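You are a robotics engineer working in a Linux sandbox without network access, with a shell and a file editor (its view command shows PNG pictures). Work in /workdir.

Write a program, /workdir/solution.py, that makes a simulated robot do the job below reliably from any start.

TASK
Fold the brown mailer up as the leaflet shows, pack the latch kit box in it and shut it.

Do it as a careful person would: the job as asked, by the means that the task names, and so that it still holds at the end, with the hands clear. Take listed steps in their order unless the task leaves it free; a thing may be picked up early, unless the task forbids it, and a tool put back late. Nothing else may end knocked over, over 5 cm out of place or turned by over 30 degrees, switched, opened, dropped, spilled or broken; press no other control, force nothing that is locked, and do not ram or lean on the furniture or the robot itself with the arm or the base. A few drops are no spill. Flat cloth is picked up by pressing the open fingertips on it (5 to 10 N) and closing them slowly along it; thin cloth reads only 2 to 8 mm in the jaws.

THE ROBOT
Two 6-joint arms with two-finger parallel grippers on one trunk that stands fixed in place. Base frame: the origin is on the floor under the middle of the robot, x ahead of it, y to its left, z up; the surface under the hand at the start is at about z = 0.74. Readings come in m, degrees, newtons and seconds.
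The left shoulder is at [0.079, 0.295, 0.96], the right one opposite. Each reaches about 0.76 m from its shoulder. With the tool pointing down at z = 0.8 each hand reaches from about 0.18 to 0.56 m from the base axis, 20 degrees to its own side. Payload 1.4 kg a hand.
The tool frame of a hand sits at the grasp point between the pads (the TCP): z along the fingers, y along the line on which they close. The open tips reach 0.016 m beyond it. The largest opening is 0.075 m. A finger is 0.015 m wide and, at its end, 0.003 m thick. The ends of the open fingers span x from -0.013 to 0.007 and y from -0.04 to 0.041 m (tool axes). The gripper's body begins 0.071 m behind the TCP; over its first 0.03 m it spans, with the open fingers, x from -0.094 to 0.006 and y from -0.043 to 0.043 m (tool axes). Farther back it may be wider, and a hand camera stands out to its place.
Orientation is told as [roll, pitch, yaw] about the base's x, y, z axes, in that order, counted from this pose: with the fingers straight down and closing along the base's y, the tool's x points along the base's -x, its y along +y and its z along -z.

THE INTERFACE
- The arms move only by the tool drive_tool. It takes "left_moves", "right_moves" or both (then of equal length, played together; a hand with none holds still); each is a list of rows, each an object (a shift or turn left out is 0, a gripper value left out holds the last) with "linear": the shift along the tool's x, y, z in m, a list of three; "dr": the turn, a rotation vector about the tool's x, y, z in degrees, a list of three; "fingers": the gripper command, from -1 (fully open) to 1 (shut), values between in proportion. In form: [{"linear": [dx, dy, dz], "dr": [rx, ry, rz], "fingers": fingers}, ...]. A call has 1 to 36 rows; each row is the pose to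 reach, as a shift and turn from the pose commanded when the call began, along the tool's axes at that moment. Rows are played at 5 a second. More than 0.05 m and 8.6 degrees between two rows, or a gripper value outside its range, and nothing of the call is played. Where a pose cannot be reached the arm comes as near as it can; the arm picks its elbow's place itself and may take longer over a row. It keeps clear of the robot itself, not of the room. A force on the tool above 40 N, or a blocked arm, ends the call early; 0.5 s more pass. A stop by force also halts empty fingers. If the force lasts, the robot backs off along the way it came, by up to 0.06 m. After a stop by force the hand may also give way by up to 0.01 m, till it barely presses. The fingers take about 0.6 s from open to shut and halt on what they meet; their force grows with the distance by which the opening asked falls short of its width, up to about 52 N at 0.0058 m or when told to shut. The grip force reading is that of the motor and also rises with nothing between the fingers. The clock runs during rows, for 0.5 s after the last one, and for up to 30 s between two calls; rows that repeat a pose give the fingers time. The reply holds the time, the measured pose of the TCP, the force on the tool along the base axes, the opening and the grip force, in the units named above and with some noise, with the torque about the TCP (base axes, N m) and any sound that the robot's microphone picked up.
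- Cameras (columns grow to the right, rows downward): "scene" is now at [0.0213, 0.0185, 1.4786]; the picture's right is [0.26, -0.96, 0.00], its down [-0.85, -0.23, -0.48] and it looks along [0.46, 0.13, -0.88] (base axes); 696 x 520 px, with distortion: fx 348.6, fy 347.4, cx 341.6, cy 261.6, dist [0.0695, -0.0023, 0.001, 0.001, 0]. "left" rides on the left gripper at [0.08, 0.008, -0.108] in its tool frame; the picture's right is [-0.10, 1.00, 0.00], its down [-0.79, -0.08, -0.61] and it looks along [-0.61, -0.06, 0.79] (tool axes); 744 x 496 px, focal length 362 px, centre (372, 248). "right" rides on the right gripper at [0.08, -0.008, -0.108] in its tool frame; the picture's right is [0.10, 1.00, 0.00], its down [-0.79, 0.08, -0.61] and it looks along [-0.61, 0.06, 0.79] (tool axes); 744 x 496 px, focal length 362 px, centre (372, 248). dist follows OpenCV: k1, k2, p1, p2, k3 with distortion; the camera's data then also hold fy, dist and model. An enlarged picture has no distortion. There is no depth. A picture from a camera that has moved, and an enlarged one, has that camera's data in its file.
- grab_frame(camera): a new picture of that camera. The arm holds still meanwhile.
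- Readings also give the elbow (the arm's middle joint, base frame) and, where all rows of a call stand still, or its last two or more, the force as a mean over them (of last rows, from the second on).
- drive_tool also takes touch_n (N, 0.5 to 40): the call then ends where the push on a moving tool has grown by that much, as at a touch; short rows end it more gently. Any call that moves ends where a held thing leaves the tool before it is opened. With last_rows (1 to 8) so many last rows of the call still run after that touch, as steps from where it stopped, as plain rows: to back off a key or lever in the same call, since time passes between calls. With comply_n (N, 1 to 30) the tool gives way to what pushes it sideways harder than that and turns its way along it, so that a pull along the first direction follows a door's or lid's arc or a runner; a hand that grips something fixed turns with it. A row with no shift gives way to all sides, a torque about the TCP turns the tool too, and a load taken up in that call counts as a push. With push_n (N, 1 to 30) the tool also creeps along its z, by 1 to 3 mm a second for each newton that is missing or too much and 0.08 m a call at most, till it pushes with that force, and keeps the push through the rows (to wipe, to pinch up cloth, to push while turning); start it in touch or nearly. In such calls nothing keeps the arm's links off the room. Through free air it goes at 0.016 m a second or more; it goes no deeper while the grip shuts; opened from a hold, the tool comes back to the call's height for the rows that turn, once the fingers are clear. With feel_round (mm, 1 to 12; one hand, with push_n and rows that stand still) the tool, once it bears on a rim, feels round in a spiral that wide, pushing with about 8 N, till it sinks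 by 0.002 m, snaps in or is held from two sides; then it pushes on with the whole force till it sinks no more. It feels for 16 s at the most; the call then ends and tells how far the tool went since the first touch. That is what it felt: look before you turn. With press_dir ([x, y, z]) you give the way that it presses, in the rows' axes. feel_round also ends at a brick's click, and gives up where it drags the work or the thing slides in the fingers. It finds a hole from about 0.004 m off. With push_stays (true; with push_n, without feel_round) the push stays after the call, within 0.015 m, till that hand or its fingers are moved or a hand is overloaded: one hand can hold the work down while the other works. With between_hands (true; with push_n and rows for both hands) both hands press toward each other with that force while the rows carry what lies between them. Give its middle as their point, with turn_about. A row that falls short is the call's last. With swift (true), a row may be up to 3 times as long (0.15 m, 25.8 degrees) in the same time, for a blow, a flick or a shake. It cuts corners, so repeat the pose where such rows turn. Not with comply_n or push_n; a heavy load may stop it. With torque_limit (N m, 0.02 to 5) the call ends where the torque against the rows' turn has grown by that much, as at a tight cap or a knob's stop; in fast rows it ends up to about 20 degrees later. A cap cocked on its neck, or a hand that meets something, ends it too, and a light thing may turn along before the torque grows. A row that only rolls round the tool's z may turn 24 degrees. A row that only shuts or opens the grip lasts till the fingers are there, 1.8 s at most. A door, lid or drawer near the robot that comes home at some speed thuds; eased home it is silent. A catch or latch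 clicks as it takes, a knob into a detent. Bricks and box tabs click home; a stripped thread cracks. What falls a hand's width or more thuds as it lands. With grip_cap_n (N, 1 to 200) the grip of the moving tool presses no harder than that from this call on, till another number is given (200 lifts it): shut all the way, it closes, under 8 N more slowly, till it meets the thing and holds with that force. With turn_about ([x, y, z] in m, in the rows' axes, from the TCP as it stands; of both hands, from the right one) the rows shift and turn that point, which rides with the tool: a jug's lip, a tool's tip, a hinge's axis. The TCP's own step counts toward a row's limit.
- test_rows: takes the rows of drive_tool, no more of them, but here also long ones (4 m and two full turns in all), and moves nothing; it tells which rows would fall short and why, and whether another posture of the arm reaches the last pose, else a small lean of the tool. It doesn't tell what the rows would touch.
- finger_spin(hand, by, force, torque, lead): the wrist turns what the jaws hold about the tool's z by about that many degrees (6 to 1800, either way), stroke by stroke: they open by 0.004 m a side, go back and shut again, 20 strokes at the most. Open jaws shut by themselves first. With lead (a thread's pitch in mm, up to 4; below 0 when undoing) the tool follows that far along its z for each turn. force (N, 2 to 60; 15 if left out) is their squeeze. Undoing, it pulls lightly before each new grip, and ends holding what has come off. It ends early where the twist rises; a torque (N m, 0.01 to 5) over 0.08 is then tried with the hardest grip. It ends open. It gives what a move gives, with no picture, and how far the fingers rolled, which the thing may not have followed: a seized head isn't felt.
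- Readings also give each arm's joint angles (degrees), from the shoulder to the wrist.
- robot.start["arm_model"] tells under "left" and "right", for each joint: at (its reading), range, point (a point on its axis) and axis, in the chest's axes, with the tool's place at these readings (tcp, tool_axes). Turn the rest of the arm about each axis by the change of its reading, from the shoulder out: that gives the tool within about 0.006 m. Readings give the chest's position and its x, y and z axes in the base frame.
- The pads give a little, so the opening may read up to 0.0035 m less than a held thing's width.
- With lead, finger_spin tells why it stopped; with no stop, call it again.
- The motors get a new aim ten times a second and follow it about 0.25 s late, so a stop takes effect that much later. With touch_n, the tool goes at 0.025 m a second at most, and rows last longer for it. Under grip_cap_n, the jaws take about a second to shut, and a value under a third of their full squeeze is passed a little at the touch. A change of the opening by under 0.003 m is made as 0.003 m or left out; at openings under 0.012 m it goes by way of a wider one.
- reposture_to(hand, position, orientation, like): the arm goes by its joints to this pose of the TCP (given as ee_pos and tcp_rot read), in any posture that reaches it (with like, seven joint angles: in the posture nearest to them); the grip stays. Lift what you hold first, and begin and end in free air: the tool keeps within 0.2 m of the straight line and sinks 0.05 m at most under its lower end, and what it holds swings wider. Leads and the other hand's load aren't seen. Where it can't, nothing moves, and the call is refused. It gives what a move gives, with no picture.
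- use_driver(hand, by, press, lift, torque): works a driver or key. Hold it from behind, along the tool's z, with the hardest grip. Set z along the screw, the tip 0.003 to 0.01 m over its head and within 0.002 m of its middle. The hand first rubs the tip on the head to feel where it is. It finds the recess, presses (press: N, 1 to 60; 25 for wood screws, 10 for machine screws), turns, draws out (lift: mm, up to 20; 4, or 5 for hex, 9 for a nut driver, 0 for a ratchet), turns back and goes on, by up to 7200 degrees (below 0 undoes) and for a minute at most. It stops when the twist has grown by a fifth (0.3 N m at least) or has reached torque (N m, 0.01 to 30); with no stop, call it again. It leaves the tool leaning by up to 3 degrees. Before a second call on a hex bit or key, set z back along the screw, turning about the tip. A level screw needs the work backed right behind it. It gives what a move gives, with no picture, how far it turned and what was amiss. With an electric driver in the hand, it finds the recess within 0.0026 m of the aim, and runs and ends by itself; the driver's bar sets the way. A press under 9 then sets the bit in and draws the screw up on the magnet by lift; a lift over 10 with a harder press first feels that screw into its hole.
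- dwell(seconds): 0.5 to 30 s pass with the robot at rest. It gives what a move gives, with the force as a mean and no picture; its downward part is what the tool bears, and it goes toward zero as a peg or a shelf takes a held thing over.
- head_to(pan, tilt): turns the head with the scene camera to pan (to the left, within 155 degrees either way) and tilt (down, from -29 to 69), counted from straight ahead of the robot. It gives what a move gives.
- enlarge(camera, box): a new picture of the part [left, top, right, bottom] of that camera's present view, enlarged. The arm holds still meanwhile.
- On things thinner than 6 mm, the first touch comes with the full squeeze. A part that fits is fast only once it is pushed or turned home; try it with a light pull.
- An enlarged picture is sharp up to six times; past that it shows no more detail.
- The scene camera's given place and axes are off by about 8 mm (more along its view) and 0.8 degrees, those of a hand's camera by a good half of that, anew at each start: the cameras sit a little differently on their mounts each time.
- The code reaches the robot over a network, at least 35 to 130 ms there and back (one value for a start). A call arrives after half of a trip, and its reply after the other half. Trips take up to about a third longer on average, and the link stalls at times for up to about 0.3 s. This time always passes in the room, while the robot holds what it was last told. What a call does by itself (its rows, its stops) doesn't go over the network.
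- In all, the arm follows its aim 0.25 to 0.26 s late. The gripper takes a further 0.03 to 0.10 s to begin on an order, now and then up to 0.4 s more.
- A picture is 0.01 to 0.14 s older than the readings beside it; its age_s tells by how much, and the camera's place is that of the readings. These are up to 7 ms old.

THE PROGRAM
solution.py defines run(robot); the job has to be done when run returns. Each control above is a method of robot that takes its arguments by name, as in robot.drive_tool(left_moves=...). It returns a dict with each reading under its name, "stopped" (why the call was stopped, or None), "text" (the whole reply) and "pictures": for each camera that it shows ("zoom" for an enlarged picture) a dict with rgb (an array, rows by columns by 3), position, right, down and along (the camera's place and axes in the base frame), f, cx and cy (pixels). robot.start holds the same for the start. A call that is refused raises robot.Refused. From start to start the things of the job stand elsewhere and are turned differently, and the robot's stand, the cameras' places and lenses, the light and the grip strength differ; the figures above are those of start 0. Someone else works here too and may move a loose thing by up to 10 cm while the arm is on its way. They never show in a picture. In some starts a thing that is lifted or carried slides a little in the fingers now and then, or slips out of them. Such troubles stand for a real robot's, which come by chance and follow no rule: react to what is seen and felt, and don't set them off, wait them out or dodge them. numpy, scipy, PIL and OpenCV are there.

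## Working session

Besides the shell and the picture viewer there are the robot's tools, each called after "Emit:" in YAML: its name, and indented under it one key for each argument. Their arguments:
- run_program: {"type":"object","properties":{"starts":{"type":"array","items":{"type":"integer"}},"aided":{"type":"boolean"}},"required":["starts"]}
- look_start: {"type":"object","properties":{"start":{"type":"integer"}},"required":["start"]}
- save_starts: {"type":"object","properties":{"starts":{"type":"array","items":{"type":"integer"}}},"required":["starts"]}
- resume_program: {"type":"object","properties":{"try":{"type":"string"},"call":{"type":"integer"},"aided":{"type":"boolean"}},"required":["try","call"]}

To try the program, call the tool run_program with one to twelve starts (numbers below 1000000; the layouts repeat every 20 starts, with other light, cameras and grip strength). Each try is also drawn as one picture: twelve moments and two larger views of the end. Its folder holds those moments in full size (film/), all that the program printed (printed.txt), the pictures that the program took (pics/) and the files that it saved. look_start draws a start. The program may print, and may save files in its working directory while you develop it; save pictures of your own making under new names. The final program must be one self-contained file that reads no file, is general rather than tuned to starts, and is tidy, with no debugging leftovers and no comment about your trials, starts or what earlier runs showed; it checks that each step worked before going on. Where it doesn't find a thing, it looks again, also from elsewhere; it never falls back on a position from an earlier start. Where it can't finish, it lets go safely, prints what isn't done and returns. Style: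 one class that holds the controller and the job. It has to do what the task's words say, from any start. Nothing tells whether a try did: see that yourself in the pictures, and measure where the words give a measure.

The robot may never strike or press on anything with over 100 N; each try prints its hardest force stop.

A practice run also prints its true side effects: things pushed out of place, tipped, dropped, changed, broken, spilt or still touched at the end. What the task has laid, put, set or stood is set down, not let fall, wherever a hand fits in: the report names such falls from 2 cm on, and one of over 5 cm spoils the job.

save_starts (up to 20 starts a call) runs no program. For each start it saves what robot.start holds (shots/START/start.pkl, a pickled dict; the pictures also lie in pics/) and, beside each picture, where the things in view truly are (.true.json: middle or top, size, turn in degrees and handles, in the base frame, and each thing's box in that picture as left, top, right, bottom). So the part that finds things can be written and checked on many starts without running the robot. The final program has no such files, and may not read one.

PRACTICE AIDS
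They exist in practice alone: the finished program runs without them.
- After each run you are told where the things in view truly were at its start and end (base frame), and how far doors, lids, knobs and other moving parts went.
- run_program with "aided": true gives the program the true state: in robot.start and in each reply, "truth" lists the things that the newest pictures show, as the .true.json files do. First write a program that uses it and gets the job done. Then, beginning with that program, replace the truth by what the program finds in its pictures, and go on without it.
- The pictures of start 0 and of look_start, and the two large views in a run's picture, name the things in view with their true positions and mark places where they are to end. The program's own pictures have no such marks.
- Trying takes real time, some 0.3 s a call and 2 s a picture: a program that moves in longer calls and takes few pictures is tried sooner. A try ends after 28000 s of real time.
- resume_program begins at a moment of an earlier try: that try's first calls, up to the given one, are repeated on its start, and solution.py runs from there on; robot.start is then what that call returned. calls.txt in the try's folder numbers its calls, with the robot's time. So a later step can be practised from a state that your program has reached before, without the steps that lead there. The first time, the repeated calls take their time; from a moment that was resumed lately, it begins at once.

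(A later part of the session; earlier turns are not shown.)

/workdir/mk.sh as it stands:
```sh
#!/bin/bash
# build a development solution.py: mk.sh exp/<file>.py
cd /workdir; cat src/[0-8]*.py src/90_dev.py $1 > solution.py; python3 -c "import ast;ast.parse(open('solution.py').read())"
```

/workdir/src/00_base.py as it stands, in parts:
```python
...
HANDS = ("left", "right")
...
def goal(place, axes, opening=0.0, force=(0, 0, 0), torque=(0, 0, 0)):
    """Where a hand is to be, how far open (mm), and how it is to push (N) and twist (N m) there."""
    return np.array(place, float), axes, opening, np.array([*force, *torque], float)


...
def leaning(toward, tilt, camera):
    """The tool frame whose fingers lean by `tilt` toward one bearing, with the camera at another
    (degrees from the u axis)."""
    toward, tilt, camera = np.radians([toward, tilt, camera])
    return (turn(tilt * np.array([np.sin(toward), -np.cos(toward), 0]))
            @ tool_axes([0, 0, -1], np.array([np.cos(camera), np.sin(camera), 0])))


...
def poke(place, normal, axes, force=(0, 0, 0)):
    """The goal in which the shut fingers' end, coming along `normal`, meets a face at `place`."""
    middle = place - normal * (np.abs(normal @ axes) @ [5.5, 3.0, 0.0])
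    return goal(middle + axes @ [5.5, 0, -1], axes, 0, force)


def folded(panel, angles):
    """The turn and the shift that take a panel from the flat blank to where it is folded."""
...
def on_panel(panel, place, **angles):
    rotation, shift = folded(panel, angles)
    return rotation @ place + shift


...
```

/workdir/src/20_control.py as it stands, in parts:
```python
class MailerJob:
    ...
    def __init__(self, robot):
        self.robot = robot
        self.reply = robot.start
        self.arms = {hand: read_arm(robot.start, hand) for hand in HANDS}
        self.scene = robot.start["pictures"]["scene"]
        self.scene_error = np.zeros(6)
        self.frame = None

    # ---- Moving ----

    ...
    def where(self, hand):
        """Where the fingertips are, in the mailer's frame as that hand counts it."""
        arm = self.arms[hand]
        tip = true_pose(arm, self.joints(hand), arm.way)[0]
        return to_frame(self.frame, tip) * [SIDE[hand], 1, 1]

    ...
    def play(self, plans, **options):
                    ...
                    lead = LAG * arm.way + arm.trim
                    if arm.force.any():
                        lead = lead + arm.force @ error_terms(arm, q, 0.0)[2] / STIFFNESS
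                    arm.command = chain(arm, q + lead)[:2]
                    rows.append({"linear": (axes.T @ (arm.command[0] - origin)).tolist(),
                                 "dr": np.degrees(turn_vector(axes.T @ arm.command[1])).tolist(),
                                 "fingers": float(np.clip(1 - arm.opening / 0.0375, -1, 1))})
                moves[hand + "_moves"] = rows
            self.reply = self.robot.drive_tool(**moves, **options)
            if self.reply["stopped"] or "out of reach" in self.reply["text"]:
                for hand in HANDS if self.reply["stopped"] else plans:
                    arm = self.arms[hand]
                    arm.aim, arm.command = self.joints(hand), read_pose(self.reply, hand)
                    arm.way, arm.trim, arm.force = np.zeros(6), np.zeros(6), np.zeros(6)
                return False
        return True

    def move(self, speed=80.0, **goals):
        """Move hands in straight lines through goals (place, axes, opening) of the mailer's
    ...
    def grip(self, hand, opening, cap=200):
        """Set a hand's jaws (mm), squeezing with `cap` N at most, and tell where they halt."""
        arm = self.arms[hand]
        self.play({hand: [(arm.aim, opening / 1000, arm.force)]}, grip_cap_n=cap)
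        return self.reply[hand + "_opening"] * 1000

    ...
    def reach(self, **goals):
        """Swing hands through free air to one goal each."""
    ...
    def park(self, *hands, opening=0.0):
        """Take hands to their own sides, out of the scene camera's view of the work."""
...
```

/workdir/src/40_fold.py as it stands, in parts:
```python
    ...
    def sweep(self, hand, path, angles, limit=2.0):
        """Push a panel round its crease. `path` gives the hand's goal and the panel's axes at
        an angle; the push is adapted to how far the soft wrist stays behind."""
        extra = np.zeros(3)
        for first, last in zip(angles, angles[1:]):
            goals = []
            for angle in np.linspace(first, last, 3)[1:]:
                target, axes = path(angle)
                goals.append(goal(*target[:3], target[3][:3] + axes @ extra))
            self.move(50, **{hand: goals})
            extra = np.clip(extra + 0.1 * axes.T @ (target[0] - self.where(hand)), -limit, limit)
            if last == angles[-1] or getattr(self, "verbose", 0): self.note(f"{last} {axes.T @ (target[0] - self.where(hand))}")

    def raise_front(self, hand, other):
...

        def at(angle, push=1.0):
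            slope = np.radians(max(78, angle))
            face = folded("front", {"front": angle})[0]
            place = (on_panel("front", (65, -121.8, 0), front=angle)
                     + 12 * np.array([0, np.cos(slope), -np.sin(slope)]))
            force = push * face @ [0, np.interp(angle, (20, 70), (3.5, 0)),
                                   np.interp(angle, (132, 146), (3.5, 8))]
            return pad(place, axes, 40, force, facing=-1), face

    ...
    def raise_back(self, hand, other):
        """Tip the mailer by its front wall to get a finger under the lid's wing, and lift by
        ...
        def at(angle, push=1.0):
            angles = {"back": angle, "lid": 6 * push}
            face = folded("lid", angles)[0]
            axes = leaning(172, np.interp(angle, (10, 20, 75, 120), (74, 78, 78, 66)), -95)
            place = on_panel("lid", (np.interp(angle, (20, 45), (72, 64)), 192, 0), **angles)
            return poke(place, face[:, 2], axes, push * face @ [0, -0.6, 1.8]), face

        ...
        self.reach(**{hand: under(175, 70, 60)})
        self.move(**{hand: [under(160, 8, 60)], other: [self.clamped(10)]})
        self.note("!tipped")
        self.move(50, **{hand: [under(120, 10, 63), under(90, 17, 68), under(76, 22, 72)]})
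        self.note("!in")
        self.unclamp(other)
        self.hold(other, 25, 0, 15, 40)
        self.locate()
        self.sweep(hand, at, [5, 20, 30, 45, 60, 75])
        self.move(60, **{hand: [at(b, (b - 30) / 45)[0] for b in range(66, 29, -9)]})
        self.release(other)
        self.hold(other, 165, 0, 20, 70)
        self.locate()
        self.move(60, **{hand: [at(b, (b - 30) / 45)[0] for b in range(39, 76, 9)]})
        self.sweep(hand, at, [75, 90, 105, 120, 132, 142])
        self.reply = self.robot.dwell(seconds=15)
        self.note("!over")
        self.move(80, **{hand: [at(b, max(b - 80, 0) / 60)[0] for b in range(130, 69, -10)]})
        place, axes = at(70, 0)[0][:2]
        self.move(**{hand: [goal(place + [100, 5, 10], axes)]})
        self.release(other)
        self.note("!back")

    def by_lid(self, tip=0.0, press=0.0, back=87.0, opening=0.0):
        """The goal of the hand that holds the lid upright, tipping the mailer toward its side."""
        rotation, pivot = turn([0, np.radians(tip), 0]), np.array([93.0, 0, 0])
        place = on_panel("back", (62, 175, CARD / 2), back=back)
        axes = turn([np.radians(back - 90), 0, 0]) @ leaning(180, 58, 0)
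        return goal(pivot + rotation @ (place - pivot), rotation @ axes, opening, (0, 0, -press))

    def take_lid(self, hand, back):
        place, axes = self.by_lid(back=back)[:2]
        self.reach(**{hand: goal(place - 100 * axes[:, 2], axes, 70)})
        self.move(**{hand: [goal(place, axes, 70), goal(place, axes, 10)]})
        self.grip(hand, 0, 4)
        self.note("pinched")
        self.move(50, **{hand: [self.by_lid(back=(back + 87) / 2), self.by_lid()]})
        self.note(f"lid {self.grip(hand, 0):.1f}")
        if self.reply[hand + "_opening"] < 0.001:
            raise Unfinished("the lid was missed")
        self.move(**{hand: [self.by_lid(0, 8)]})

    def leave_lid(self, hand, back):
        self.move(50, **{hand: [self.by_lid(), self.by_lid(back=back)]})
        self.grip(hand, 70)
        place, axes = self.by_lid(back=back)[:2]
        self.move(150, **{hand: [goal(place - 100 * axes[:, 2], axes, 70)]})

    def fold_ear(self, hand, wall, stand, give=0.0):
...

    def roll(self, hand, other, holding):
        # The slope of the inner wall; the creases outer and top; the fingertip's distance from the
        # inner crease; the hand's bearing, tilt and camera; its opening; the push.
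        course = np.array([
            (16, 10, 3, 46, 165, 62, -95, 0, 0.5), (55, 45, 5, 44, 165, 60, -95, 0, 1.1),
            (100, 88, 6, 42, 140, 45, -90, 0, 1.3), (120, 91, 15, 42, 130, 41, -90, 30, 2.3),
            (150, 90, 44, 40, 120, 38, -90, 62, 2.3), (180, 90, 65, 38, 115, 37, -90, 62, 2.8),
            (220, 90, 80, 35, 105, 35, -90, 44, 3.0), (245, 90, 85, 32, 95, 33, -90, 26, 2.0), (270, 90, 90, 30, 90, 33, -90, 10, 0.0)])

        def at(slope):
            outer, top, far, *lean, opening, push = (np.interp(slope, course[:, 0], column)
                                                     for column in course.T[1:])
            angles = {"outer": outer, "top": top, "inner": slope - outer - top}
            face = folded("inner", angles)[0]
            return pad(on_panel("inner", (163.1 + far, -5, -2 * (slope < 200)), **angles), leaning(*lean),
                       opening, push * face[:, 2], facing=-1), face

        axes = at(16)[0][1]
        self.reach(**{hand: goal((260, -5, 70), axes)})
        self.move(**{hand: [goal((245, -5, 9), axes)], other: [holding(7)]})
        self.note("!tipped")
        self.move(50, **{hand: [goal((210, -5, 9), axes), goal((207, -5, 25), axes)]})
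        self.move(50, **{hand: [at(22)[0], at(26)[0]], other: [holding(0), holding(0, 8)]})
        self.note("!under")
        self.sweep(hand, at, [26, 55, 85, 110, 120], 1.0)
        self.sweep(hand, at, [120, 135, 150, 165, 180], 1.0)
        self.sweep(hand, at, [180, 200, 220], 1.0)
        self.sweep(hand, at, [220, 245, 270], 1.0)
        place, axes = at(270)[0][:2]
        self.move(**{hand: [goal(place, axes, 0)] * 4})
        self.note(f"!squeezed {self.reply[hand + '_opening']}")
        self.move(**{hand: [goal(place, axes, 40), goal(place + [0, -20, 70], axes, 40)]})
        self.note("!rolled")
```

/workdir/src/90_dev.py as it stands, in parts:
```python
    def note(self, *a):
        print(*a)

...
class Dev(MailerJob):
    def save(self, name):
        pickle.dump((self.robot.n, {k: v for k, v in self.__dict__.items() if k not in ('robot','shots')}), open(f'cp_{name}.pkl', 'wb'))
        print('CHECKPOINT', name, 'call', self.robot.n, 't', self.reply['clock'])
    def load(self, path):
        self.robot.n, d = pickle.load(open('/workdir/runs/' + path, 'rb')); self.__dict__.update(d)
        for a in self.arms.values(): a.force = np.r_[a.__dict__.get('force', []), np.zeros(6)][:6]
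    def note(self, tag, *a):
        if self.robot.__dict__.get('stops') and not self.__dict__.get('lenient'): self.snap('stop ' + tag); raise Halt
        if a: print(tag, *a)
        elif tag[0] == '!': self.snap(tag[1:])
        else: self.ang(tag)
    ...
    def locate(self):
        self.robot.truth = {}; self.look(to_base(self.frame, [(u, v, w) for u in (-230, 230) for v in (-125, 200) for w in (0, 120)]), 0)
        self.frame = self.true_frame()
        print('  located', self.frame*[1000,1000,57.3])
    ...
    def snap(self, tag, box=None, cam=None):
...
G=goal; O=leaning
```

Emit:
resume_program:
  try: "063_start0"
  call: 150
  aided: true

```text
start 0: the program ran to its end; ended at 482 s after 120 calls; force stops 0; side effects: spares mailer lid is still touched; spares mailer left dust is still touched; picture: runs/065_start0/film.png
truly, at the start (base frame, m): brown mailer middle [0.375, 0.164, 0.741], turned -127.0 degrees; latch kit box middle [0.454, -0.119, 0.754], turned -2.0 degrees; brown mailer inside top [0.379, 0.162, 0.743], turned -127.0 degrees; brown mailer front wall middle [0.303, 0.218, 0.741], turned to 0.0 degrees (shut 90.0, open 0.0); brown mailer left front ear middle [0.373, 0.311, 0.741], turned to -0.0 degrees (shut 90.0, open 0.0); brown mailer left outer wall middle [0.45, 0.264, 0.741], turned to -0.0 degrees (shut 90.0, open 0.0); brown mailer right front ear middle [0.234, 0.124, 0.741], turned to -0.0 degrees (shut 90.0, open 0.0); brown mailer right outer wall middle [0.301, 0.064, 0.741], turned to -0.0 degrees (shut 90.0, open 0.0); brown mailer back wall middle [0.448, 0.11, 0.741], turned to -0.0 degrees (shut 90.0, open 0.0); brown mailer left wall top middle [0.471, 0.292, 0.741], turned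 to 0.0 degrees (shut 90.0, open 0.0); brown mailer left back ear middle [0.516, 0.204, 0.741], turned to 0.0 degrees (shut 90.0, open 0.0); brown mailer right wall top middle [0.28, 0.036, 0.741], turned to 0.0 degrees (shut 90.0, open 0.0); brown mailer left inner wall middle [0.491, 0.32, 0.741], turned to 0.0 degrees (shut 90.0, open 0.0); brown mailer right back ear middle [0.378, 0.018, 0.741], turned to 0.0 degrees (shut 90.0, open 0.0); brown mailer right inner wall middle [0.259, 0.008, 0.741], turned to 0.0 degrees (shut 90.0, open 0.0); brown mailer lid middle [0.519, 0.057, 0.741], turned to -0.0 degrees (shut 90.0, open 0.0)
truly, at the end (base frame, m): brown mailer middle [0.394, 0.03, 0.742], turned -91.0 degrees; latch kit box middle [0.55, -0.231, 0.754], turned 61.0 degrees; brown mailer inside top [0.398, 0.03, 0.743], turned -91.0 degrees; brown mailer left lid wing middle [0.461, 0.133, 0.862], turned to 4.5 degrees (shut 90.0, open 0.0); brown mailer right wall top middle [0.391, -0.13, 0.742], turned to -0.8 degrees (shut 90.0, open 0.0); brown mailer right inner wall middle [0.39, -0.164, 0.742], turned to 0.7 degrees (shut 90.0, open 0.0); brown mailer lid middle [0.46, 0.028, 0.862], turned to 1.9 degrees (shut 90.0, open 0.0); brown mailer right outer wall middle [0.391, -0.095, 0.742], turned to 0.3 degrees (shut 90.0, open 0.0); brown mailer right front ear middle [0.352, -0.062, 0.776], turned to 83.0 degrees (shut 90.0, open 0.0); brown mailer left back ear middle [0.432, 0.122, 0.773], turned to 82.7 degrees (shut 90.0, open 0.0); brown mailer right back ear middle [0.427, -0.061, 0.773], turned to 90.0 degrees (shut 90.0, open 0.0); brown mailer tuck flap middle [0.464, 0.028, 0.947], turned to -0.9 degrees (shut 90.0, open 0.0); brown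 mailer back wall middle [0.456, 0.028, 0.773], turned to 85.9 degrees (shut 90.0, open 0.0); brown mailer right lid wing middle [0.46, -0.077, 0.862], turned to -5.0 degrees (shut 90.0, open 0.0); brown mailer left front ear middle [0.357, 0.123, 0.776], turned to 85.1 degrees (shut 90.0, open 0.0); brown mailer left outer wall middle [0.397, 0.155, 0.742], turned to 0.1 degrees (shut 90.0, open 0.0)
truly, parts that move: brown mailer front wall turns from 90 (shut) to 0 (open) degrees: 0 at the start, 0 to 100.1 on the way, 78.1 at the end; brown mailer left front ear turns from 90 (shut) to 0 (open) degrees: -0 at the start, -6.3 to 142.9 on the way, 85.1 at the end; brown mailer left outer wall turns from 90 (shut) to 0 (open) degrees: -0 at the start, -0.2 to 1.2 on the way, 0.1 at the end; brown mailer right front ear turns from 90 (shut) to 0 (open) degrees: -0 at the start, -8 to 139.4 on the way, 83 at the end; brown mailer right outer wall turns from 90 (shut) to 0 (open) degrees: -0 at the start, -0.1 to 6.7 on the way, 0.3 at the end; brown mailer back wall turns from 90 (shut) to 0 (open) degrees: -0 at the start, -0 to 118.8 on the way, 85.9 at the end; brown mailer left wall top turns from 90 (shut) to 0 (open) degrees: 0 at the start, 0 to 0.3 on the way, 0.2 at the end; brown mailer left back ear turns from 90 (shut) to 0 (open) degrees: 0 at the start, -4.4 to 139 on the way, 82.7 at the end
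[-8.8  3.8  7.7]] B=13 F=85 eRB=1.2 eRF=-6.6 lid=7.5 oR=0.6 wL=30 | 1 1 y-0.6 | l:81 178 39 F(3 4 -4) r:15 -4 -1 F(1 0 18)
[30 [-8.2  4.3  6.5]] B=26 | 1 1 y-0.9 | l:77 169 61 F(4 3 -2)
[45 [-11.    4.3   4.3]] B=43 wL=27 | 1 1 y-1.2 | l:75 148 90 F(5 4 -2)
[60 [-2.1  4.  -4. ]] B=65 wL=20 wR=1.2 | 2 3 y-2.0 | l:66 115 115 F(2 2 -1)
[75 [-1.   5.2  2. ]] B=80 lid=2.4 tuck=-2.9 wL=17 | 2 3 y-2.0 | l:65 89 125 F(1 5 -2)
  located [365.8  18.9 -97.3]
[90 [-1.7  8.4  2.1]] B=91 eRB=-0.2 iR=1.5 lid=3.9 oR=2.4 tR=1.6 tuck=-1.2 wL=13 wR=-14 | 1 -1 y0.3 UP12 t5 | l:66 56 127 F(0 5 -1) r:167 -3 -2 F(1 1 21)
[105 [-2.3  5.8 -2.5]] B=107 wR=-6.7 | 0 -6 y2.1 UP12 t5 | l:67 19 124 F(1 3 0)
[120 [ 0.9 -1.2 -2.3]] B=119 lid=4.9 oR=-0.0 tR=-0.9 | -2 -6 y2.2 | l:63 -16 117 F(1 2 -1)
[132 [ 0.8 -2.9 -3.3]]  | -2 -7 y2.2 | l:63 -40 100 F(1 2 -0)
[142 [ 0.2 -1.   1.9]] eLB=-1.8 eRB=-1.9 lid=11 | -1 -8 y2.3 | l:64 -52 85 F(0 2 2)
[over] F=85 eLB=-4.4 eLF=-6.2 eRB=-4.4 eRF=-6.5 lid=9.8 wL=13 wR=-6.7 | -2 -7 y2.1 |
[back] eRF=-6.5 wL=13 wR=-6.7 | -2 -7 y2.0 | l:163 111 135 F(-1 -2 0) r:194 -0 99 F(-0 0 -2)
  located [359.2  21.5 -95.3]
CHECKPOINT back call 192 t 322.6
[pinched] B=79 eLB=-1.1 eRB=-1.1 lid=0.5 wR=-4.5 | -0 -1 y-0.6 | r:65 78 112 F(0 -1 1)
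[lid 2.1] B=84 | -1 -3 y-0.9 | r:65 64 114 F(-1 1 -0)
[lid] B=85 F=85 eRF=-6.5 wL=13 wR=-4.2 | -1 -4 y-0.9 | r:66 62 110 F(1 2 6)
  located [393.7  31.8 -90.5]
[carried] B=84 F=84 eRF=-6.5 lid=2.6 wL=13 wR=-3.9 | 1 -1 y-0.7 | r:68 66 110 F(-1 2 8)
[144 [-0.2 -0.8  0.6]] eLB=139 | 1 -2 y-0.3 | l:58 28 21 F(1 -1 1)
[back_ear] B=84 F=84 eLB=139 eLF=-6.2 lid=2.2 wL=13 wR=-3.8 | 1 -2 y-0.6 |
[144 [ 0.2 -0.7 -1. ]] F=78 eLB=83 eLF=142 | 2 -1 y-0.6 | l:60 -38 22 F(0 1 -2)
[front_ear] B=85 F=78 eLB=83 eLF=143 lid=1.8 wL=13 wR=-3.8 | 2 -2 y-0.7 |
  located [392.9  34.5 -91. ]
[pinched] B=79 eLF=85 wL=5.1 wR=-5.0 | -0 -1 y-0.2 | l:65 78 114 F(0 -1 0)
[lid 2.1] B=86 | 0 -2 y-0.1 | l:64 65 116 F(0 1 1)
[lid] B=85 F=78 eLB=83 eLF=85 lid=1.6 wL=4.4 wR=-5.0 | 1 -3 y-0.5 | l:65 64 113 F(1 2 8)
[144 [ 1.3 -1.8  0.1]] eRB=150 | 1 -3 y-0.6 | r:59 29 22 F(1 -1 -1)
[back_ear] B=85 F=78 eLB=83 eLF=85 eRB=151 eRF=-6.4 lid=1.8 wL=4.4 wR=-5.0 | 1 -3 y-0.5 |
[144 [ 0.9  0.5 -0.4]] eRB=90 eRF=138 | -1 -1 y-0.5 | r:61 -38 23 F(0 1 -2)
[front_ear] B=86 F=78 eLB=83 eLF=85 eRB=90 eRF=139 lid=1.9 wL=4.6 wR=-5.0 | -1 -0 y-0.7 |
[ears] B=86 eLB=83 eLF=85 eRB=90 eRF=83 lid=1.9 wL=4.5 wR=-5.0 | -2 -0 y-0.6 | r:159 -35 51 F(-1 0 -1)
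CHECKPOINT ears call 270 t 482.1
```

```bash
cd /workdir; python3 - <<'E'
s=open('src/40_fold.py').read()
s=s.replace('back=87.0','back=88.5').replace('(back + 87) / 2','(back + 88.5) / 2')
a=s.index('    def roll(')
s=s[:a]+'''    def right_front(self, hand):
        """Nudge the front wall upright."""
        def at(angle, push=0.0):
            face = folded("front", {"front": angle})[0]
            return poke(on_panel("front", (55, -111, 0), front=angle), face[:, 2],
                        leaning(165, 35, 0), push * face[:, 2])

        place, axes = at(62)[:2]
        self.reach(**{hand: goal(place + [30, 0, 50], axes)})
        self.move(**{hand: [at(62)]})
        self.move(30, **{hand: [at(77, 0.3), at(92, 0.8), at(92, 0.8)]})
        self.note("righted")
        self.move(60, **{hand: [at(75), goal(place + [30, 0, 50], axes)]})

'''+s[a:]
open('src/40_fold.py','w').write(s)
E
cat > exp/r1.py <<'E'
def experiment(j):
    j.load('065_start0/cp_ears.pkl'); j.verbose=1
    j.locate(); j.move(left=[j.by_lid(0,8)])
    j.right_front('right'); j.note('!front')
    j.roll('right','left',j.by_lid)
    j.save('rolled')
E
./mk.sh exp/r1.py
```

```text
(no output)
```

Emit:
resume_program:
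  try: "065_start0"
  call: 270
  aided: true

```text
start 0: the program ran to its end; ended at 520 s after 29 calls; force stops 0; side effects: spares mailer lid is still touched; spares mailer left dust is still touched; picture: runs/066_start0/film.png
truly, at the start (base frame, m): brown mailer middle [0.375, 0.164, 0.741], turned -127.0 degrees; latch kit box middle [0.454, -0.119, 0.754], turned -2.0 degrees; brown mailer inside top [0.379, 0.162, 0.743], turned -127.0 degrees; brown mailer front wall middle [0.303, 0.218, 0.741], turned to 0.0 degrees (shut 90.0, open 0.0); brown mailer left front ear middle [0.373, 0.311, 0.741], turned to -0.0 degrees (shut 90.0, open 0.0); brown mailer left outer wall middle [0.45, 0.264, 0.741], turned to -0.0 degrees (shut 90.0, open 0.0); brown mailer right front ear middle [0.234, 0.124, 0.741], turned to -0.0 degrees (shut 90.0, open 0.0); brown mailer right outer wall middle [0.301, 0.064, 0.741], turned to -0.0 degrees (shut 90.0, open 0.0); brown mailer back wall middle [0.448, 0.11, 0.741], turned to -0.0 degrees (shut 90.0, open 0.0); brown mailer left wall top middle [0.471, 0.292, 0.741], turned to 0.0 degrees (shut 90.0, open 0.0); brown mailer left back ear middle [0.516, 0.204, 0.741], turned to 0.0 degrees (shut 90.0, open 0.0); brown mailer right wall top middle [0.28, 0.036, 0.741], turned to 0.0 degrees (shut 90.0, open 0.0); brown mailer left inner wall middle [0.491, 0.32, 0.741], turned to 0.0 degrees (shut 90.0, open 0.0); brown mailer right back ear middle [0.378, 0.018, 0.741], turned to 0.0 degrees (shut 90.0, open 0.0); brown mailer right inner wall middle [0.259, 0.008, 0.741], turned to 0.0 degrees (shut 90.0, open 0.0); brown mailer lid middle [0.519, 0.057, 0.741], turned to -0.0 degrees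 (shut 90.0, open 0.0)
truly, at the end (base frame, m): brown mailer middle [0.391, 0.029, 0.741], turned -92.0 degrees; latch kit box middle [0.55, -0.231, 0.754], turned 61.0 degrees; brown mailer inside top [0.395, 0.029, 0.743], turned -92.0 degrees; brown mailer left lid wing middle [0.457, 0.132, 0.863], turned to 4.3 degrees (shut 90.0, open 0.0); brown mailer right inner wall middle [0.388, -0.08, 0.817], turned to 39.0 degrees (shut 90.0, open 0.0); brown mailer lid middle [0.456, 0.027, 0.862], turned to 2.2 degrees (shut 90.0, open 0.0); brown mailer right wall top middle [0.388, -0.104, 0.793], turned to 49.5 degrees (shut 90.0, open 0.0); brown mailer right front ear middle [0.353, -0.063, 0.774], turned to 83.1 degrees (shut 90.0, open 0.0); brown mailer right lid wing middle [0.455, -0.078, 0.862], turned to -5.1 degrees (shut 90.0, open 0.0); brown mailer right outer wall middle [0.388, -0.085, 0.766], turned to 50.3 degrees (shut 90.0, open 0.0); brown mailer left back ear middle [0.429, 0.121, 0.773], turned to 82.7 degrees (shut 90.0, open 0.0); brown mailer right back ear middle [0.424, -0.062, 0.773], turned to 89.3 degrees (shut 90.0, open 0.0); brown mailer tuck flap middle [0.458, 0.027, 0.947], turned to -0.9 degrees (shut 90.0, open 0.0); brown mailer back wall middle [0.452, 0.027, 0.773], turned to 86.4 degrees (shut 90.0, open 0.0); brown mailer front wall middle [0.33, 0.03, 0.773], turned to 84.6 degrees (shut 90.0, open 0.0); brown mailer left front ear middle [0.358, 0.122, 0.774], turned to 85.0 degrees (shut 90.0, open 0.0)
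truly, parts that move: brown mailer front wall turns from 90 (shut) to 0 (open) degrees: 0 at the start, 0 to 100.1 on the way, 84.6 at the end; brown mailer left front ear turns from 90 (shut) to 0 (open) degrees: -0 at the start, -6.3 to 142.9 on the way, 85 at the end; brown mailer left outer wall turns from 90 (shut) to 0 (open) degrees: -0 at the start, -0.2 to 6.5 on the way, 0.8 at the end; brown mailer right front ear turns from 90 (shut) to 0 (open) degrees: -0 at the start, -8 to 139.4 on the way, 83.1 at the end; brown mailer right outer wall turns from 90 (shut) to 0 (open) degrees: -0 at the start, -0.1 to 90.4 on the way, 50.3 at the end; brown mailer back wall turns from 90 (shut) to 0 (open) degrees: -0 at the start, -0 to 118.8 on the way, 86.4 at the end; brown mailer left wall top turns from 90 (shut) to 0 (open) degrees: 0 at the start, 0 to 0.3 on the way, 0.2 at the end; brown mailer left back ear turns from 90 (shut) to 0 (open) degrees: 0 at the start, -4.4 to 139 on the way, 82.7 at the end
  located [392.6  36.1 -91.6]
[righted] B=88 F=92 | -0 -0 y-0.3 UP0 t1 | r:60 -62 50 F(-0 -0 1)
[front] B=87 F=85 eLB=83 eLF=85 eRB=90 eRF=83 lid=1.9 wL=4.2 wR=-5.1 | -0 -1 y-0.3 | r:91 -90 91 F(-1 0 -1)
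[tipped] B=88 F=85 eLB=83 eLF=85 oL=6.4 wL=4.2 | -3 -3 y-0.6 UP10 t6 | l:77 60 118 F(-1 -1 1) r:246 -6 7 F(0 1 1)
[under] B=87 eLB=83 eLF=85 eRB=90 eRF=83 iR=7.5 lid=2.0 oR=15 tR=8.4 wL=4.4 wR=-5.1 | 1 -3 y-0.3 | l:65 61 113 F(0 -1 7) r:203 -7 40 F(2 0 -2)
[55 [0.8 1.1 2.5]] oL=0.8 oR=41 | 1 -3 y-0.3 | r:172 -6 83 F(2 1 -1)
[85 [ 0.6 -0.3 -0.2]] eRF=86 oR=73 | 1 -3 y-0.3 | r:119 -5 110 F(1 -1 -1)
[110 [-2.  -1.  -0.3]] F=84 eRF=90 iR=9.1 oR=90 tR=11 | 1 -3 y-0.3 | r:87 -3 110 F(3 -1 1)
[120 [-4.1  0.  -1.9]] iR=14 tR=19 | 1 -3 y-0.2 | r:82 -3 105 F(2 -0 2)
[135 [-5.   0.3 -1.4]] tR=32 | 1 -3 y-0.2 | r:79 -3 96 F(1 -0 2)
[150 [-1.3  1.3 -0.5]] iR=12 tR=46 | 1 -3 y-0.3 | r:83 -3 83 F(1 -0 2)
[165 [-1.   0.9 -1.5]] tR=61 | 1 -3 y-0.3 | r:79 -3 72 F(0 -1 3)
[180 [ 2.7  0.9 -3. ]] eRF=89 oR=86 tR=81 | 1 -3 y-0.3 | r:82 -3 60 F(0 -1 2)
[200 [2.6 1.3 1. ]] iR=21 tR=86 | 1 -3 y-0.3 | r:80 -5 52 F(1 0 4)
[220 [ 1.6  0.4 -3.7]] iR=51 tR=82 | 1 -3 y-0.3 | r:84 -4 39 F(-1 -0 1)
[245 [ 0.2 -0.8 -2. ]] iR=59 oR=89 tR=92 | 1 -3 y-0.2 | r:87 -4 35 F(1 -1 2)
[270 [1.3 0.  2.7]] iR=75 tR=89 | 1 -3 y-0.2 | r:87 -5 36 F(4 -1 1)
[squeezed 0.0166] B=86 F=85 eLB=83 eLF=85 eRB=90 eRF=90 iR=75 lid=2.1 oR=89 tR=89 wL=4.3 wR=-5.1 | 1 -3 y-0.3 |
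[rolled] B=86 F=85 eLB=83 eLF=85 eRB=89 eRF=83 iR=39 lid=2.2 oR=50 tR=50 wL=4.3 wR=-5.1 | 1 -3 y-0.2 | r:92 -23 103 F(0 1 -0)
CHECKPOINT rolled call 299 t 519.7
```

```bash
cd /workdir; python3 - <<'E'
s=open('src/40_fold.py').read()
a=s.index('            (16, 10, 3, 46'); b=s.index('        def at(slope):')
s=s[:a]+'''            (16, 10, 3, 46, 165, 62, -95, 0, 0.5), (55, 42, 7, 46, 165, 60, -95, 0, 1.1),
            (100, 86, 8, 46, 140, 45, -90, 0, 1.3), (120, 91, 17, 46, 130, 41, -90, 30, 2.2),
            (150, 90, 46, 46, 120, 38, -90, 62, 2.2), (180, 90, 78, 46, 112, 36, -90, 66, 2.4),
            (220, 90, 88, 48, 100, 34, -90, 50, 2.4), (245, 90, 90, 51, 88, 33, -90, 33, 1.5),
            (270, 90, 90, 52, 90, 33, -90, 10, 0.0)])

'''+s[b:]
a=s.index('        self.sweep(hand, at, [220, 245, 270], 1.0)')
s=s[:a]+'''        self.sweep(hand, at, [220, 245], 1.0)
        self.save("prepinch")
        self.move(**{hand: [at(270)[0]]})
        self.note(f"closed {self.reply[hand + '_opening']}")
        place, axes = at(270)[0][:2]
        self.move(**{hand: [goal(place, axes, 0)] * 4})
        self.note(f"!squeezed {self.reply[hand + '_opening']}")
        self.save("squeezed")
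        self.grip(hand, 14)
        self.note("eased")
        self.grip(hand, 40)
        self.note("!rolled")
'''
open('src/40_fold.py','w').write(s)
E
cat > exp/r1.py <<'E'
def experiment(j):
    j.load('065_start0/cp_ears.pkl'); j.verbose=0
    j.locate(); j.move(left=[j.by_lid(0,8)])
    j.right_front('right'); j.note('!front')
    j.roll('right','left',j.by_lid)
    j.save('rolled')
E
./mk.sh exp/r1.py
```

```text
(no output)
```

Emit:
resume_program:
  try: "065_start0"
  call: 270
  aided: true

```text
start 0: the program ran to its end; ended at 521 s after 30 calls; force stops 0; side effects: spares mailer lid is still touched; spares mailer left dust is still touched; spares mailer right inner is still touched; picture: runs/067_start0/film.png
truly, at the start (base frame, m): brown mailer middle [0.375, 0.164, 0.741], turned -127.0 degrees; latch kit box middle [0.454, -0.119, 0.754], turned -2.0 degrees; brown mailer inside top [0.379, 0.162, 0.743], turned -127.0 degrees; brown mailer front wall middle [0.303, 0.218, 0.741], turned to 0.0 degrees (shut 90.0, open 0.0); brown mailer left front ear middle [0.373, 0.311, 0.741], turned to -0.0 degrees (shut 90.0, open 0.0); brown mailer left outer wall middle [0.45, 0.264, 0.741], turned to -0.0 degrees (shut 90.0, open 0.0); brown mailer right front ear middle [0.234, 0.124, 0.741], turned to -0.0 degrees (shut 90.0, open 0.0); brown mailer right outer wall middle [0.301, 0.064, 0.741], turned to -0.0 degrees (shut 90.0, open 0.0); brown mailer back wall middle [0.448, 0.11, 0.741], turned to -0.0 degrees (shut 90.0, open 0.0); brown mailer left wall top middle [0.471, 0.292, 0.741], turned to 0.0 degrees (shut 90.0, open 0.0); brown mailer left back ear middle [0.516, 0.204, 0.741], turned to 0.0 degrees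 (shut 90.0, open 0.0); brown mailer right wall top middle [0.28, 0.036, 0.741], turned to 0.0 degrees (shut 90.0, open 0.0); brown mailer left inner wall middle [0.491, 0.32, 0.741], turned to 0.0 degrees (shut 90.0, open 0.0); brown mailer right back ear middle [0.378, 0.018, 0.741], turned to 0.0 degrees (shut 90.0, open 0.0); brown mailer right inner wall middle [0.259, 0.008, 0.741], turned to 0.0 degrees (shut 90.0, open 0.0); brown mailer lid middle [0.519, 0.057, 0.741], turned to -0.0 degrees (shut 90.0, open 0.0)
truly, at the end (base frame, m): brown mailer middle [0.394, 0.029, 0.741], turned -92.0 degrees; latch kit box middle [0.55, -0.231, 0.754], turned 61.0 degrees; brown mailer inside top [0.398, 0.029, 0.743], turned -92.0 degrees; brown mailer right outer wall middle [0.392, -0.066, 0.773], turned to 88.1 degrees (shut 90.0, open 0.0); brown mailer right inner wall middle [0.392, -0.047, 0.779], turned to 88.3 degrees (shut 90.0, open 0.0); brown mailer left lid wing middle [0.46, 0.132, 0.863], turned to 4.3 degrees (shut 90.0, open 0.0); brown mailer right wall top middle [0.392, -0.063, 0.806], turned to 68.1 degrees (shut 90.0, open 0.0); brown mailer right front ear middle [0.356, -0.06, 0.774], turned to 89.3 degrees (shut 90.0, open 0.0); brown mailer right back ear middle [0.426, -0.063, 0.773], turned to 89.3 degrees (shut 90.0, open 0.0); brown mailer lid middle [0.458, 0.027, 0.862], turned to 2.5 degrees (shut 90.0, open 0.0); brown mailer left back ear middle [0.432, 0.121, 0.773], turned to 82.6 degrees (shut 90.0, open 0.0); brown mailer front wall middle [0.333, 0.031, 0.773], turned to 85.2 degrees (shut 90.0, open 0.0); brown mailer back wall middle [0.455, 0.027, 0.773], turned to 86.5 degrees (shut 90.0, open 0.0); brown mailer tuck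 flap middle [0.46, 0.027, 0.947], turned to -0.9 degrees (shut 90.0, open 0.0); brown mailer right lid wing middle [0.457, -0.079, 0.862], turned to -5.1 degrees (shut 90.0, open 0.0); brown mailer left front ear middle [0.362, 0.122, 0.774], turned to 85.0 degrees (shut 90.0, open 0.0)
truly, parts that move: brown mailer front wall turns from 90 (shut) to 0 (open) degrees: 0 at the start, 0 to 91 on the way, 85.2 at the end; brown mailer left front ear turns from 90 (shut) to 0 (open) degrees: -0 at the start, -0 to 85.1 on the way, 85 at the end; brown mailer left outer wall turns from 90 (shut) to 0 (open) degrees: -0 at the start, -0 to 6.4 on the way, 0.8 at the end; brown mailer right front ear turns from 90 (shut) to 0 (open) degrees: -0 at the start, -0 to 90.1 on the way, 89.3 at the end; brown mailer right outer wall turns from 90 (shut) to 0 (open) degrees: -0 at the start, -0 to 90.4 on the way, 88.1 at the end; brown mailer back wall turns from 90 (shut) to 0 (open) degrees: -0 at the start, -0 to 87.7 on the way, 86.5 at the end; brown mailer left wall top turns from 90 (shut) to 0 (open) degrees: 0 at the start, 0 to 0.5 on the way, 0.5 at the end; brown mailer left back ear turns from 90 (shut) to 0 (open) degrees: 0 at the start, 0 to 82.7 on the way, 82.6 at the end
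  located [392.6  36.1 -91.6]
[righted] B=88 F=91 | -0 -0 y-0.2 UP0 t1 | r:60 -62 50 F(0 -1 1)
[front] B=87 F=85 eLB=83 eLF=85 eRB=90 eRF=83 lid=1.9 wL=4.2 wR=-5.1 | -0 -1 y-0.3 | r:90 -89 92 F(-1 0 -1)
[tipped] B=87 F=85 eLB=83 eLF=85 lid=1.6 oL=6.4 wL=4.2 | -2 -3 y-0.3 UP10 t6 | l:77 60 117 F(1 -1 1) r:246 -6 7 F(1 0 1)
[under] B=87 eLB=83 eLF=85 eRB=90 eRF=83 iR=7.4 lid=1.9 oR=15 tR=8.2 wL=4.3 wR=-5.1 | 2 0 y-0.3 UP0 t1 | l:64 64 113 F(1 1 6) r:204 -7 39 F(1 0 -2)
[120 [-4.  -0.2 -1. ]] F=84 eRF=90 iR=14 oL=0.8 oR=90 tR=19 | 2 -0 y-0.5 | r:81 -3 109 F(2 -1 2)
[180 [ 2.6  0.2 -2. ]] iR=12 oR=89 tR=79 | 2 -0 y-0.5 | r:75 -3 60 F(0 -0 1)
[220 [ 0.7 -1.3 -1.9]] iR=39 oR=88 tR=92 | 2 -0 y-0.4 | r:75 -3 31 F(1 -1 2)
[245 [ 2.5 -2.9 -0.4]] iR=59 tR=93 | 2 -0 y-0.4 | r:82 -2 21 F(1 -0 3)
CHECKPOINT prepinch call 294 t 515.9
[closed 0.0104] F=85 iR=109 oR=90 tR=69 | 1 0 y-0.4 | r:89 -2 21 F(1 -0 5)
[squeezed 0.0083] B=86 F=85 eLB=83 eLF=85 eRB=90 eRF=90 iR=111 lid=2.6 oR=90 tR=69 wL=4.3 wR=-5.1 | 1 -0 y-0.4 |
CHECKPOINT squeezed call 297 t 518.9
[eased] iR=106 | 1 -0 y-0.4 |
[rolled] B=86 F=85 eLB=83 eLF=85 eRB=89 eRF=89 iR=88 lid=2.5 oR=88 tR=68 wL=4.3 wR=-5.1 | 1 -0 y-0.4 | r:86 -2 20 F(-2 0 1)
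CHECKPOINT rolled call 300 t 521.0
```

```bash
cd /workdir; cat > exp/r2.py <<'E'
def experiment(j):
    j.load('067_start0/cp_squeezed.pkl'); j.lenient=True
    ax=O(90,33,-90); P=j.where('right')
    for cap,f in ((8,12),(15,22),(25,30)):
        j.grip('right',0,cap)
        P=j.where('right')
        j.move(20,right=[G(P-[0,0,3],ax,0,(0,0,-f))]*2); j.snap(f'cap {cap}'); print(j.reply['text'][-300:] if 'click' in j.reply['text'] else '', j.reply['right_grasp_force'])
        j.move(right=[G(j.where('right'),ax,0)])
    j.grip('right',14); j.snap('eased'); j.grip('right',40); j.snap('open')
E
./mk.sh exp/r2.py
```

```text
(no output)
```

Emit:
resume_program:
  try: "067_start0"
  call: 297
  aided: true

```text
start 0: the program ran to its end; ended at 537 s after 16 calls; force stops 0; side effects: spares mailer is still touched; spares mailer lid is still touched; spares mailer left dust is still touched; spares mailer right inner is still touched; picture: runs/068_start0/film.png
truly, at the start (base frame, m): brown mailer middle [0.375, 0.164, 0.741], turned -127.0 degrees; latch kit box middle [0.454, -0.119, 0.754], turned -2.0 degrees; brown mailer inside top [0.379, 0.162, 0.743], turned -127.0 degrees; brown mailer front wall middle [0.303, 0.218, 0.741], turned to 0.0 degrees (shut 90.0, open 0.0); brown mailer left front ear middle [0.373, 0.311, 0.741], turned to -0.0 degrees (shut 90.0, open 0.0); brown mailer left outer wall middle [0.45, 0.264, 0.741], turned to -0.0 degrees (shut 90.0, open 0.0); brown mailer right front ear middle [0.234, 0.124, 0.741], turned to -0.0 degrees (shut 90.0, open 0.0); brown mailer right outer wall middle [0.301, 0.064, 0.741], turned to -0.0 degrees (shut 90.0, open 0.0); brown mailer back wall middle [0.448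, 0.11, 0.741], turned to -0.0 degrees (shut 90.0, open 0.0); brown mailer left wall top middle [0.471, 0.292, 0.741], turned to 0.0 degrees (shut 90.0, open 0.0); brown mailer left back ear middle [0.516, 0.204, 0.741], turned to 0.0 degrees (shut 90.0, open 0.0); brown mailer right wall top middle [0.28, 0.036, 0.741], turned to 0.0 degrees (shut 90.0, open 0.0); brown mailer left inner wall middle [0.491, 0.32, 0.741], turned to 0.0 degrees (shut 90.0, open 0.0); brown mailer right back ear middle [0.378, 0.018, 0.741], turned to 0.0 degrees (shut 90.0, open 0.0); brown mailer right inner wall middle [0.259, 0.008, 0.741], turned to 0.0 degrees (shut 90.0, open 0.0); brown mailer lid middle [0.519, 0.057, 0.741], turned to -0.0 degrees (shut 90.0, open 0.0)
truly, at the end (base frame, m): brown mailer middle [0.394, 0.028, 0.742], turned -92.0 degrees; latch kit box middle [0.55, -0.231, 0.754], turned 61.0 degrees; brown mailer inside top [0.398, 0.028, 0.743], turned -92.0 degrees; brown mailer right outer wall middle [0.391, -0.065, 0.773], turned to 89.7 degrees (shut 90.0, open 0.0); brown mailer right inner wall middle [0.391, -0.058, 0.775], turned to 99.6 degrees (shut 90.0, open 0.0); brown mailer right front ear middle [0.357, -0.061, 0.773], turned to 89.5 degrees (shut 90.0, open 0.0); brown mailer left lid wing middle [0.458, 0.132, 0.863], turned to 4.2 degrees (shut 90.0, open 0.0); brown mailer right wall top middle [0.391, -0.062, 0.805], turned to 80.4 degrees (shut 90.0, open 0.0); brown mailer right back ear middle [0.425, -0.063, 0.773], turned to 89.5 degrees (shut 90.0, open 0.0); brown mailer lid middle [0.457, 0.026, 0.862], turned to 1.4 degrees (shut 90.0, open 0.0); brown mailer left back ear middle [0.431, 0.121, 0.773], turned to 82.6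 degrees (shut 90.0, open 0.0); brown mailer tuck flap middle [0.459, 0.026, 0.947], turned to -0.8 degrees (shut 90.0, open 0.0); brown mailer front wall middle [0.334, 0.03, 0.773], turned to 87.7 degrees (shut 90.0, open 0.0); brown mailer back wall middle [0.454, 0.026, 0.773], turned to 87.5 degrees (shut 90.0, open 0.0); brown mailer right lid wing middle [0.456, -0.079, 0.862], turned to -5.1 degrees (shut 90.0, open 0.0); brown mailer left front ear middle [0.363, 0.122, 0.773], turned to 85.0 degrees (shut 90.0, open 0.0)
truly, parts that move: brown mailer front wall turns from 90 (shut) to 0 (open) degrees: 0 at the start, 0 to 91 on the way, 87.7 at the end; brown mailer left front ear turns from 90 (shut) to 0 (open) degrees: -0 at the start, -0 to 85.1 on the way, 85 at the end; brown mailer left outer wall turns from 90 (shut) to 0 (open) degrees: -0 at the start, -0 to 6.4 on the way, 0.8 at the end; brown mailer right front ear turns from 90 (shut) to 0 (open) degrees: -0 at the start, -0 to 90.1 on the way, 89.5 at the end; brown mailer right outer wall turns from 90 (shut) to 0 (open) degrees: -0 at the start, -0 to 90.4 on the way, 89.7 at the end; brown mailer back wall turns from 90 (shut) to 0 (open) degrees: -0 at the start, -0 to 87.7 on the way, 87.5 at the end; brown mailer left wall top turns from 90 (shut) to 0 (open) degrees: 0 at the start, 0 to 0.5 on the way, 0.5 at the end; brown mailer left back ear turns from 90 (shut) to 0 (open) degrees: 0 at the start, 0 to 82.7 on the way, 82.6 at the end
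[cap 8] B=86 F=85 eLB=83 eLF=85 eRB=90 eRF=90 iR=111 lid=2.5 oR=90 tR=70 wL=4.3 wR=-5.1 | 1 -0 y-0.4 | r:90 -6 18 F(-0 0 9)
 12.0
   call 303 heard : click, click
[cap 15] B=87 F=87 eLB=83 eLF=85 eRB=90 eRF=90 iR=100 lid=2.2 oR=90 tR=80 wL=4.3 wR=-5.1 | 1 0 y-0.3 | r:92 -11 8 F(-2 1 17)
0.0, 120.9, 1.7, 110.4, 41.9]
right_elbow: [0.172, -0.1961, 1.1879]
right joints allow a turn about the tool's z of: [70.0, -170.0]
chest position: [-0.0001, 0.0002, 0.9601]
chest axes: [[1.0, 0.0, 0.0003], [0.0, 1.0, -0.0001], [-0.0003, 0.0001, 1.0]]
head pan, tilt: [15.3, 61.6]
heard: click, click 12.9
   call 307 right hand out of reach, approached as far as the arm can : row 12 (row 12: the arm would meet the robot's body; short by 0.006 m and 1.0 degrees)
[cap 25] B=87 F=88 eLB=83 eLF=85 eRB=90 eRF=90 iR=100 lid=1.7 oR=90 tR=80 wL=4.2 wR=-5.1 | 1 0 y-0.3 | r:92 -11 5 F(-1 -2 22)
 24.4
   call 309 right hand out of reach, approached as far as the arm can : row 1 (row 1: the arm would meet the robot's body; short by 0.003 m and 2.0 degrees)
[eased] B=87 F=88 eLB=83 eLF=85 eRB=90 eRF=90 iR=100 oR=90 tR=80 wL=4.2 wR=-5.1 | 2 -0 y-0.5 | r:95 -18 -3 F(-1 1 19)
[open] B=88 F=88 eLB=83 eLF=85 eRB=90 eRF=90 iR=100 oR=90 tR=80 wL=4.2 wR=-5.1 | 2 -0 y-0.5 | l:64 63 113 F(1 0 3) r:106 -19 -2 F(1 -1 23)
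```

```bash
cd /workdir; python3 - <<'E'
s=open('src/40_fold.py').read()
a=s.index('        axes = at(16)[0][1]')
s=s[:a]+'''        axes = at(16)[0][1]
        self.reach(**{hand: goal((260, -5, 70), axes)})
        self.move(**{hand: [goal((245, -5, 9), axes)], other: [self.by_lid(7, back=back)]})
        self.move(50, **{hand: [goal((210, -5, 9), axes), goal((207, -5, 25), axes)]})
        self.move(50, **{hand: [at(22)[0], at(26)[0]],
                         other: [self.by_lid(back=back), self.by_lid(0, 8, back)]})
        self.note("!under")
        self.sweep(hand, at, [26, 55, 85, 110, 120, 135], 1.0)
        self.move(**{other: [self.by_lid(0, 8)]})
        self.sweep(hand, at, [135, 150, 165, 180, 200, 220, 245], 1.0)
        place, axes = at(270)[0][:2]
        self.move(**{hand: [at(270)[0]]})
        self.note(f"closed {self.reply[hand + '_opening']}")
        self.clicks = 0
        for squeeze in 14, 18, 10:
            self.grip(hand, 0, squeeze)
            self.move(20, **{hand: [goal(place + [0, 0, 4], axes, 0, (0, 0, -22))] * 2})
            self.note(f"slid {self.clicks}")
            self.move(**{hand: [goal(self.where(hand), axes)]})
            self.grip(hand, 13)
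            self.move(30, **{hand: [goal(place + [0, 0, 8], axes, 13)]})
            if self.clicks >= 2:
                break
        self.grip(hand, 30)
        self.move(**{hand: [goal(place - 100 * axes[:, 2], axes, 30)]})
        self.note("!rolled")
'''
s=s.replace('def roll(self, hand, other, holding):','def roll(self, hand, other, back):')
s=s.replace('''            place = on_panel("lid", (np.interp(angle, (20, 45), (72, 64)), 192, 0), **angles)
            return poke(place, face[:, 2], axes, push * face @ [0, -0.6, 1.8]), face''','''            place = on_panel("lid", (u, 192, 0), **angles)
            return poke(place, face[:, 2], axes, push * face @ [0.3, -0.4, 1.8]), face''')
s=s.replace('''        def at(angle, push=1.0):
            angles = {"back": angle, "lid": 6 * push}''','''        def at(angle, push=1.0, u=66):
            angles = {"back": angle, "lid": 6 * push}''')
s=s.replace('''        self.sweep(hand, at, [5, 20, 30, 45, 60, 75])
        self.move(60, **{hand: [at(b, (b - 30) / 45)[0] for b in range(66, 29, -9)]})
''','''        self.sweep(hand, lambda angle: at(angle, u=76), [5, 20, 30, 45, 60, 75], (0, 0, 2))
        self.move(60, **{hand: [at(b, max(b - 35, 0) / 40, 76)[0] for b in range(66, 20, -9)]})
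''')
s=s.replace('''        self.move(60, **{hand: [at(b, (b - 30) / 45)[0] for b in range(39, 76, 9)]})
        self.sweep(hand, at, [75, 90, 105, 120, 132, 142])''','''        self.move(60, **{hand: [at(b, max(b - 35, 0) / 40)[0] for b in range(21, 76, 9)]})
        self.sweep(hand, at, [75, 90, 105, 120, 132, 142], (0, 0, 2))''')
s=s.replace("self.where(hand)), -limit, limit)","self.where(hand)),\n                            np.negative(limit), limit)")
s=s.replace('''    def leave_lid(self, hand, back):
        self.move(50, **{hand: [self.by_lid(), self.by_lid(back=back)]})
        self.grip(hand, 70)
        place, axes = self.by_lid(back=back)[:2]
''','''    def leave_lid(self, hand):
        self.move(50, **{hand: [self.by_lid()]})
        self.grip(hand, 70)
        place, axes = self.by_lid()[:2]
''')
open('src/40_fold.py','w').write(s)
s=open('src/20_control.py').read()
s=s.replace('''            self.reply = self.robot.drive_tool(**moves, **options)
''','''            self.reply = self.robot.drive_tool(**moves, **options)
            self.clicks += str(self.reply.get("heard")).count("click")
''').replace("        self.frame = None\n","        self.frame = None\n        self.clicks = 0\n")
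open('src/20_control.py','w').write(s)
s=open('src/90_dev.py').read()
s=s.replace("self.__dict__.update(d)\n","self.__dict__.update({'clicks':0,**d})\n")
open('src/90_dev.py','w').write(s)
E
cat > exp/b2.py <<'E'
def experiment(j):
    j.load('063_start0/cp_front.pkl'); j.verbose=1
    j.raise_back('left','right'); j.park(*HANDS); j.locate(); j.save('back'); j.verbose=0
    j.take_lid('left',80)
    j.frame=np.array([.405,.03,-np.pi/2]); j.move(40,left=[j.by_lid()]); j.locate(); j.move(left=[j.by_lid(0,8)]); j.note('!carried')
    j.reach(right=G((200,60,90),O(190,58,-80)))
    j.fold_ear('right','back',87); j.fold_ear('right','front',84)
    j.take_lid('right',87); j.leave_lid('left'); j.locate()
    j.reach(left=G((200,60,90),O(190,58,-80)))
    j.fold_ear('left','back',87); j.fold_ear('left','front',84); j.note('!ears')
    j.save('ears')
    j.locate(); j.right_front('left'); j.roll('left','right',76); j.save('left')
    j.locate(); j.take_lid('left',87); j.leave_lid('right'); j.locate(); j.roll('right','left',86)
    j.leave_lid('left'); j.park(*HANDS); j.locate(); j.note('!box'); j.save('box')
E
./mk.sh exp/b2.py
```

```text
(no output)
```

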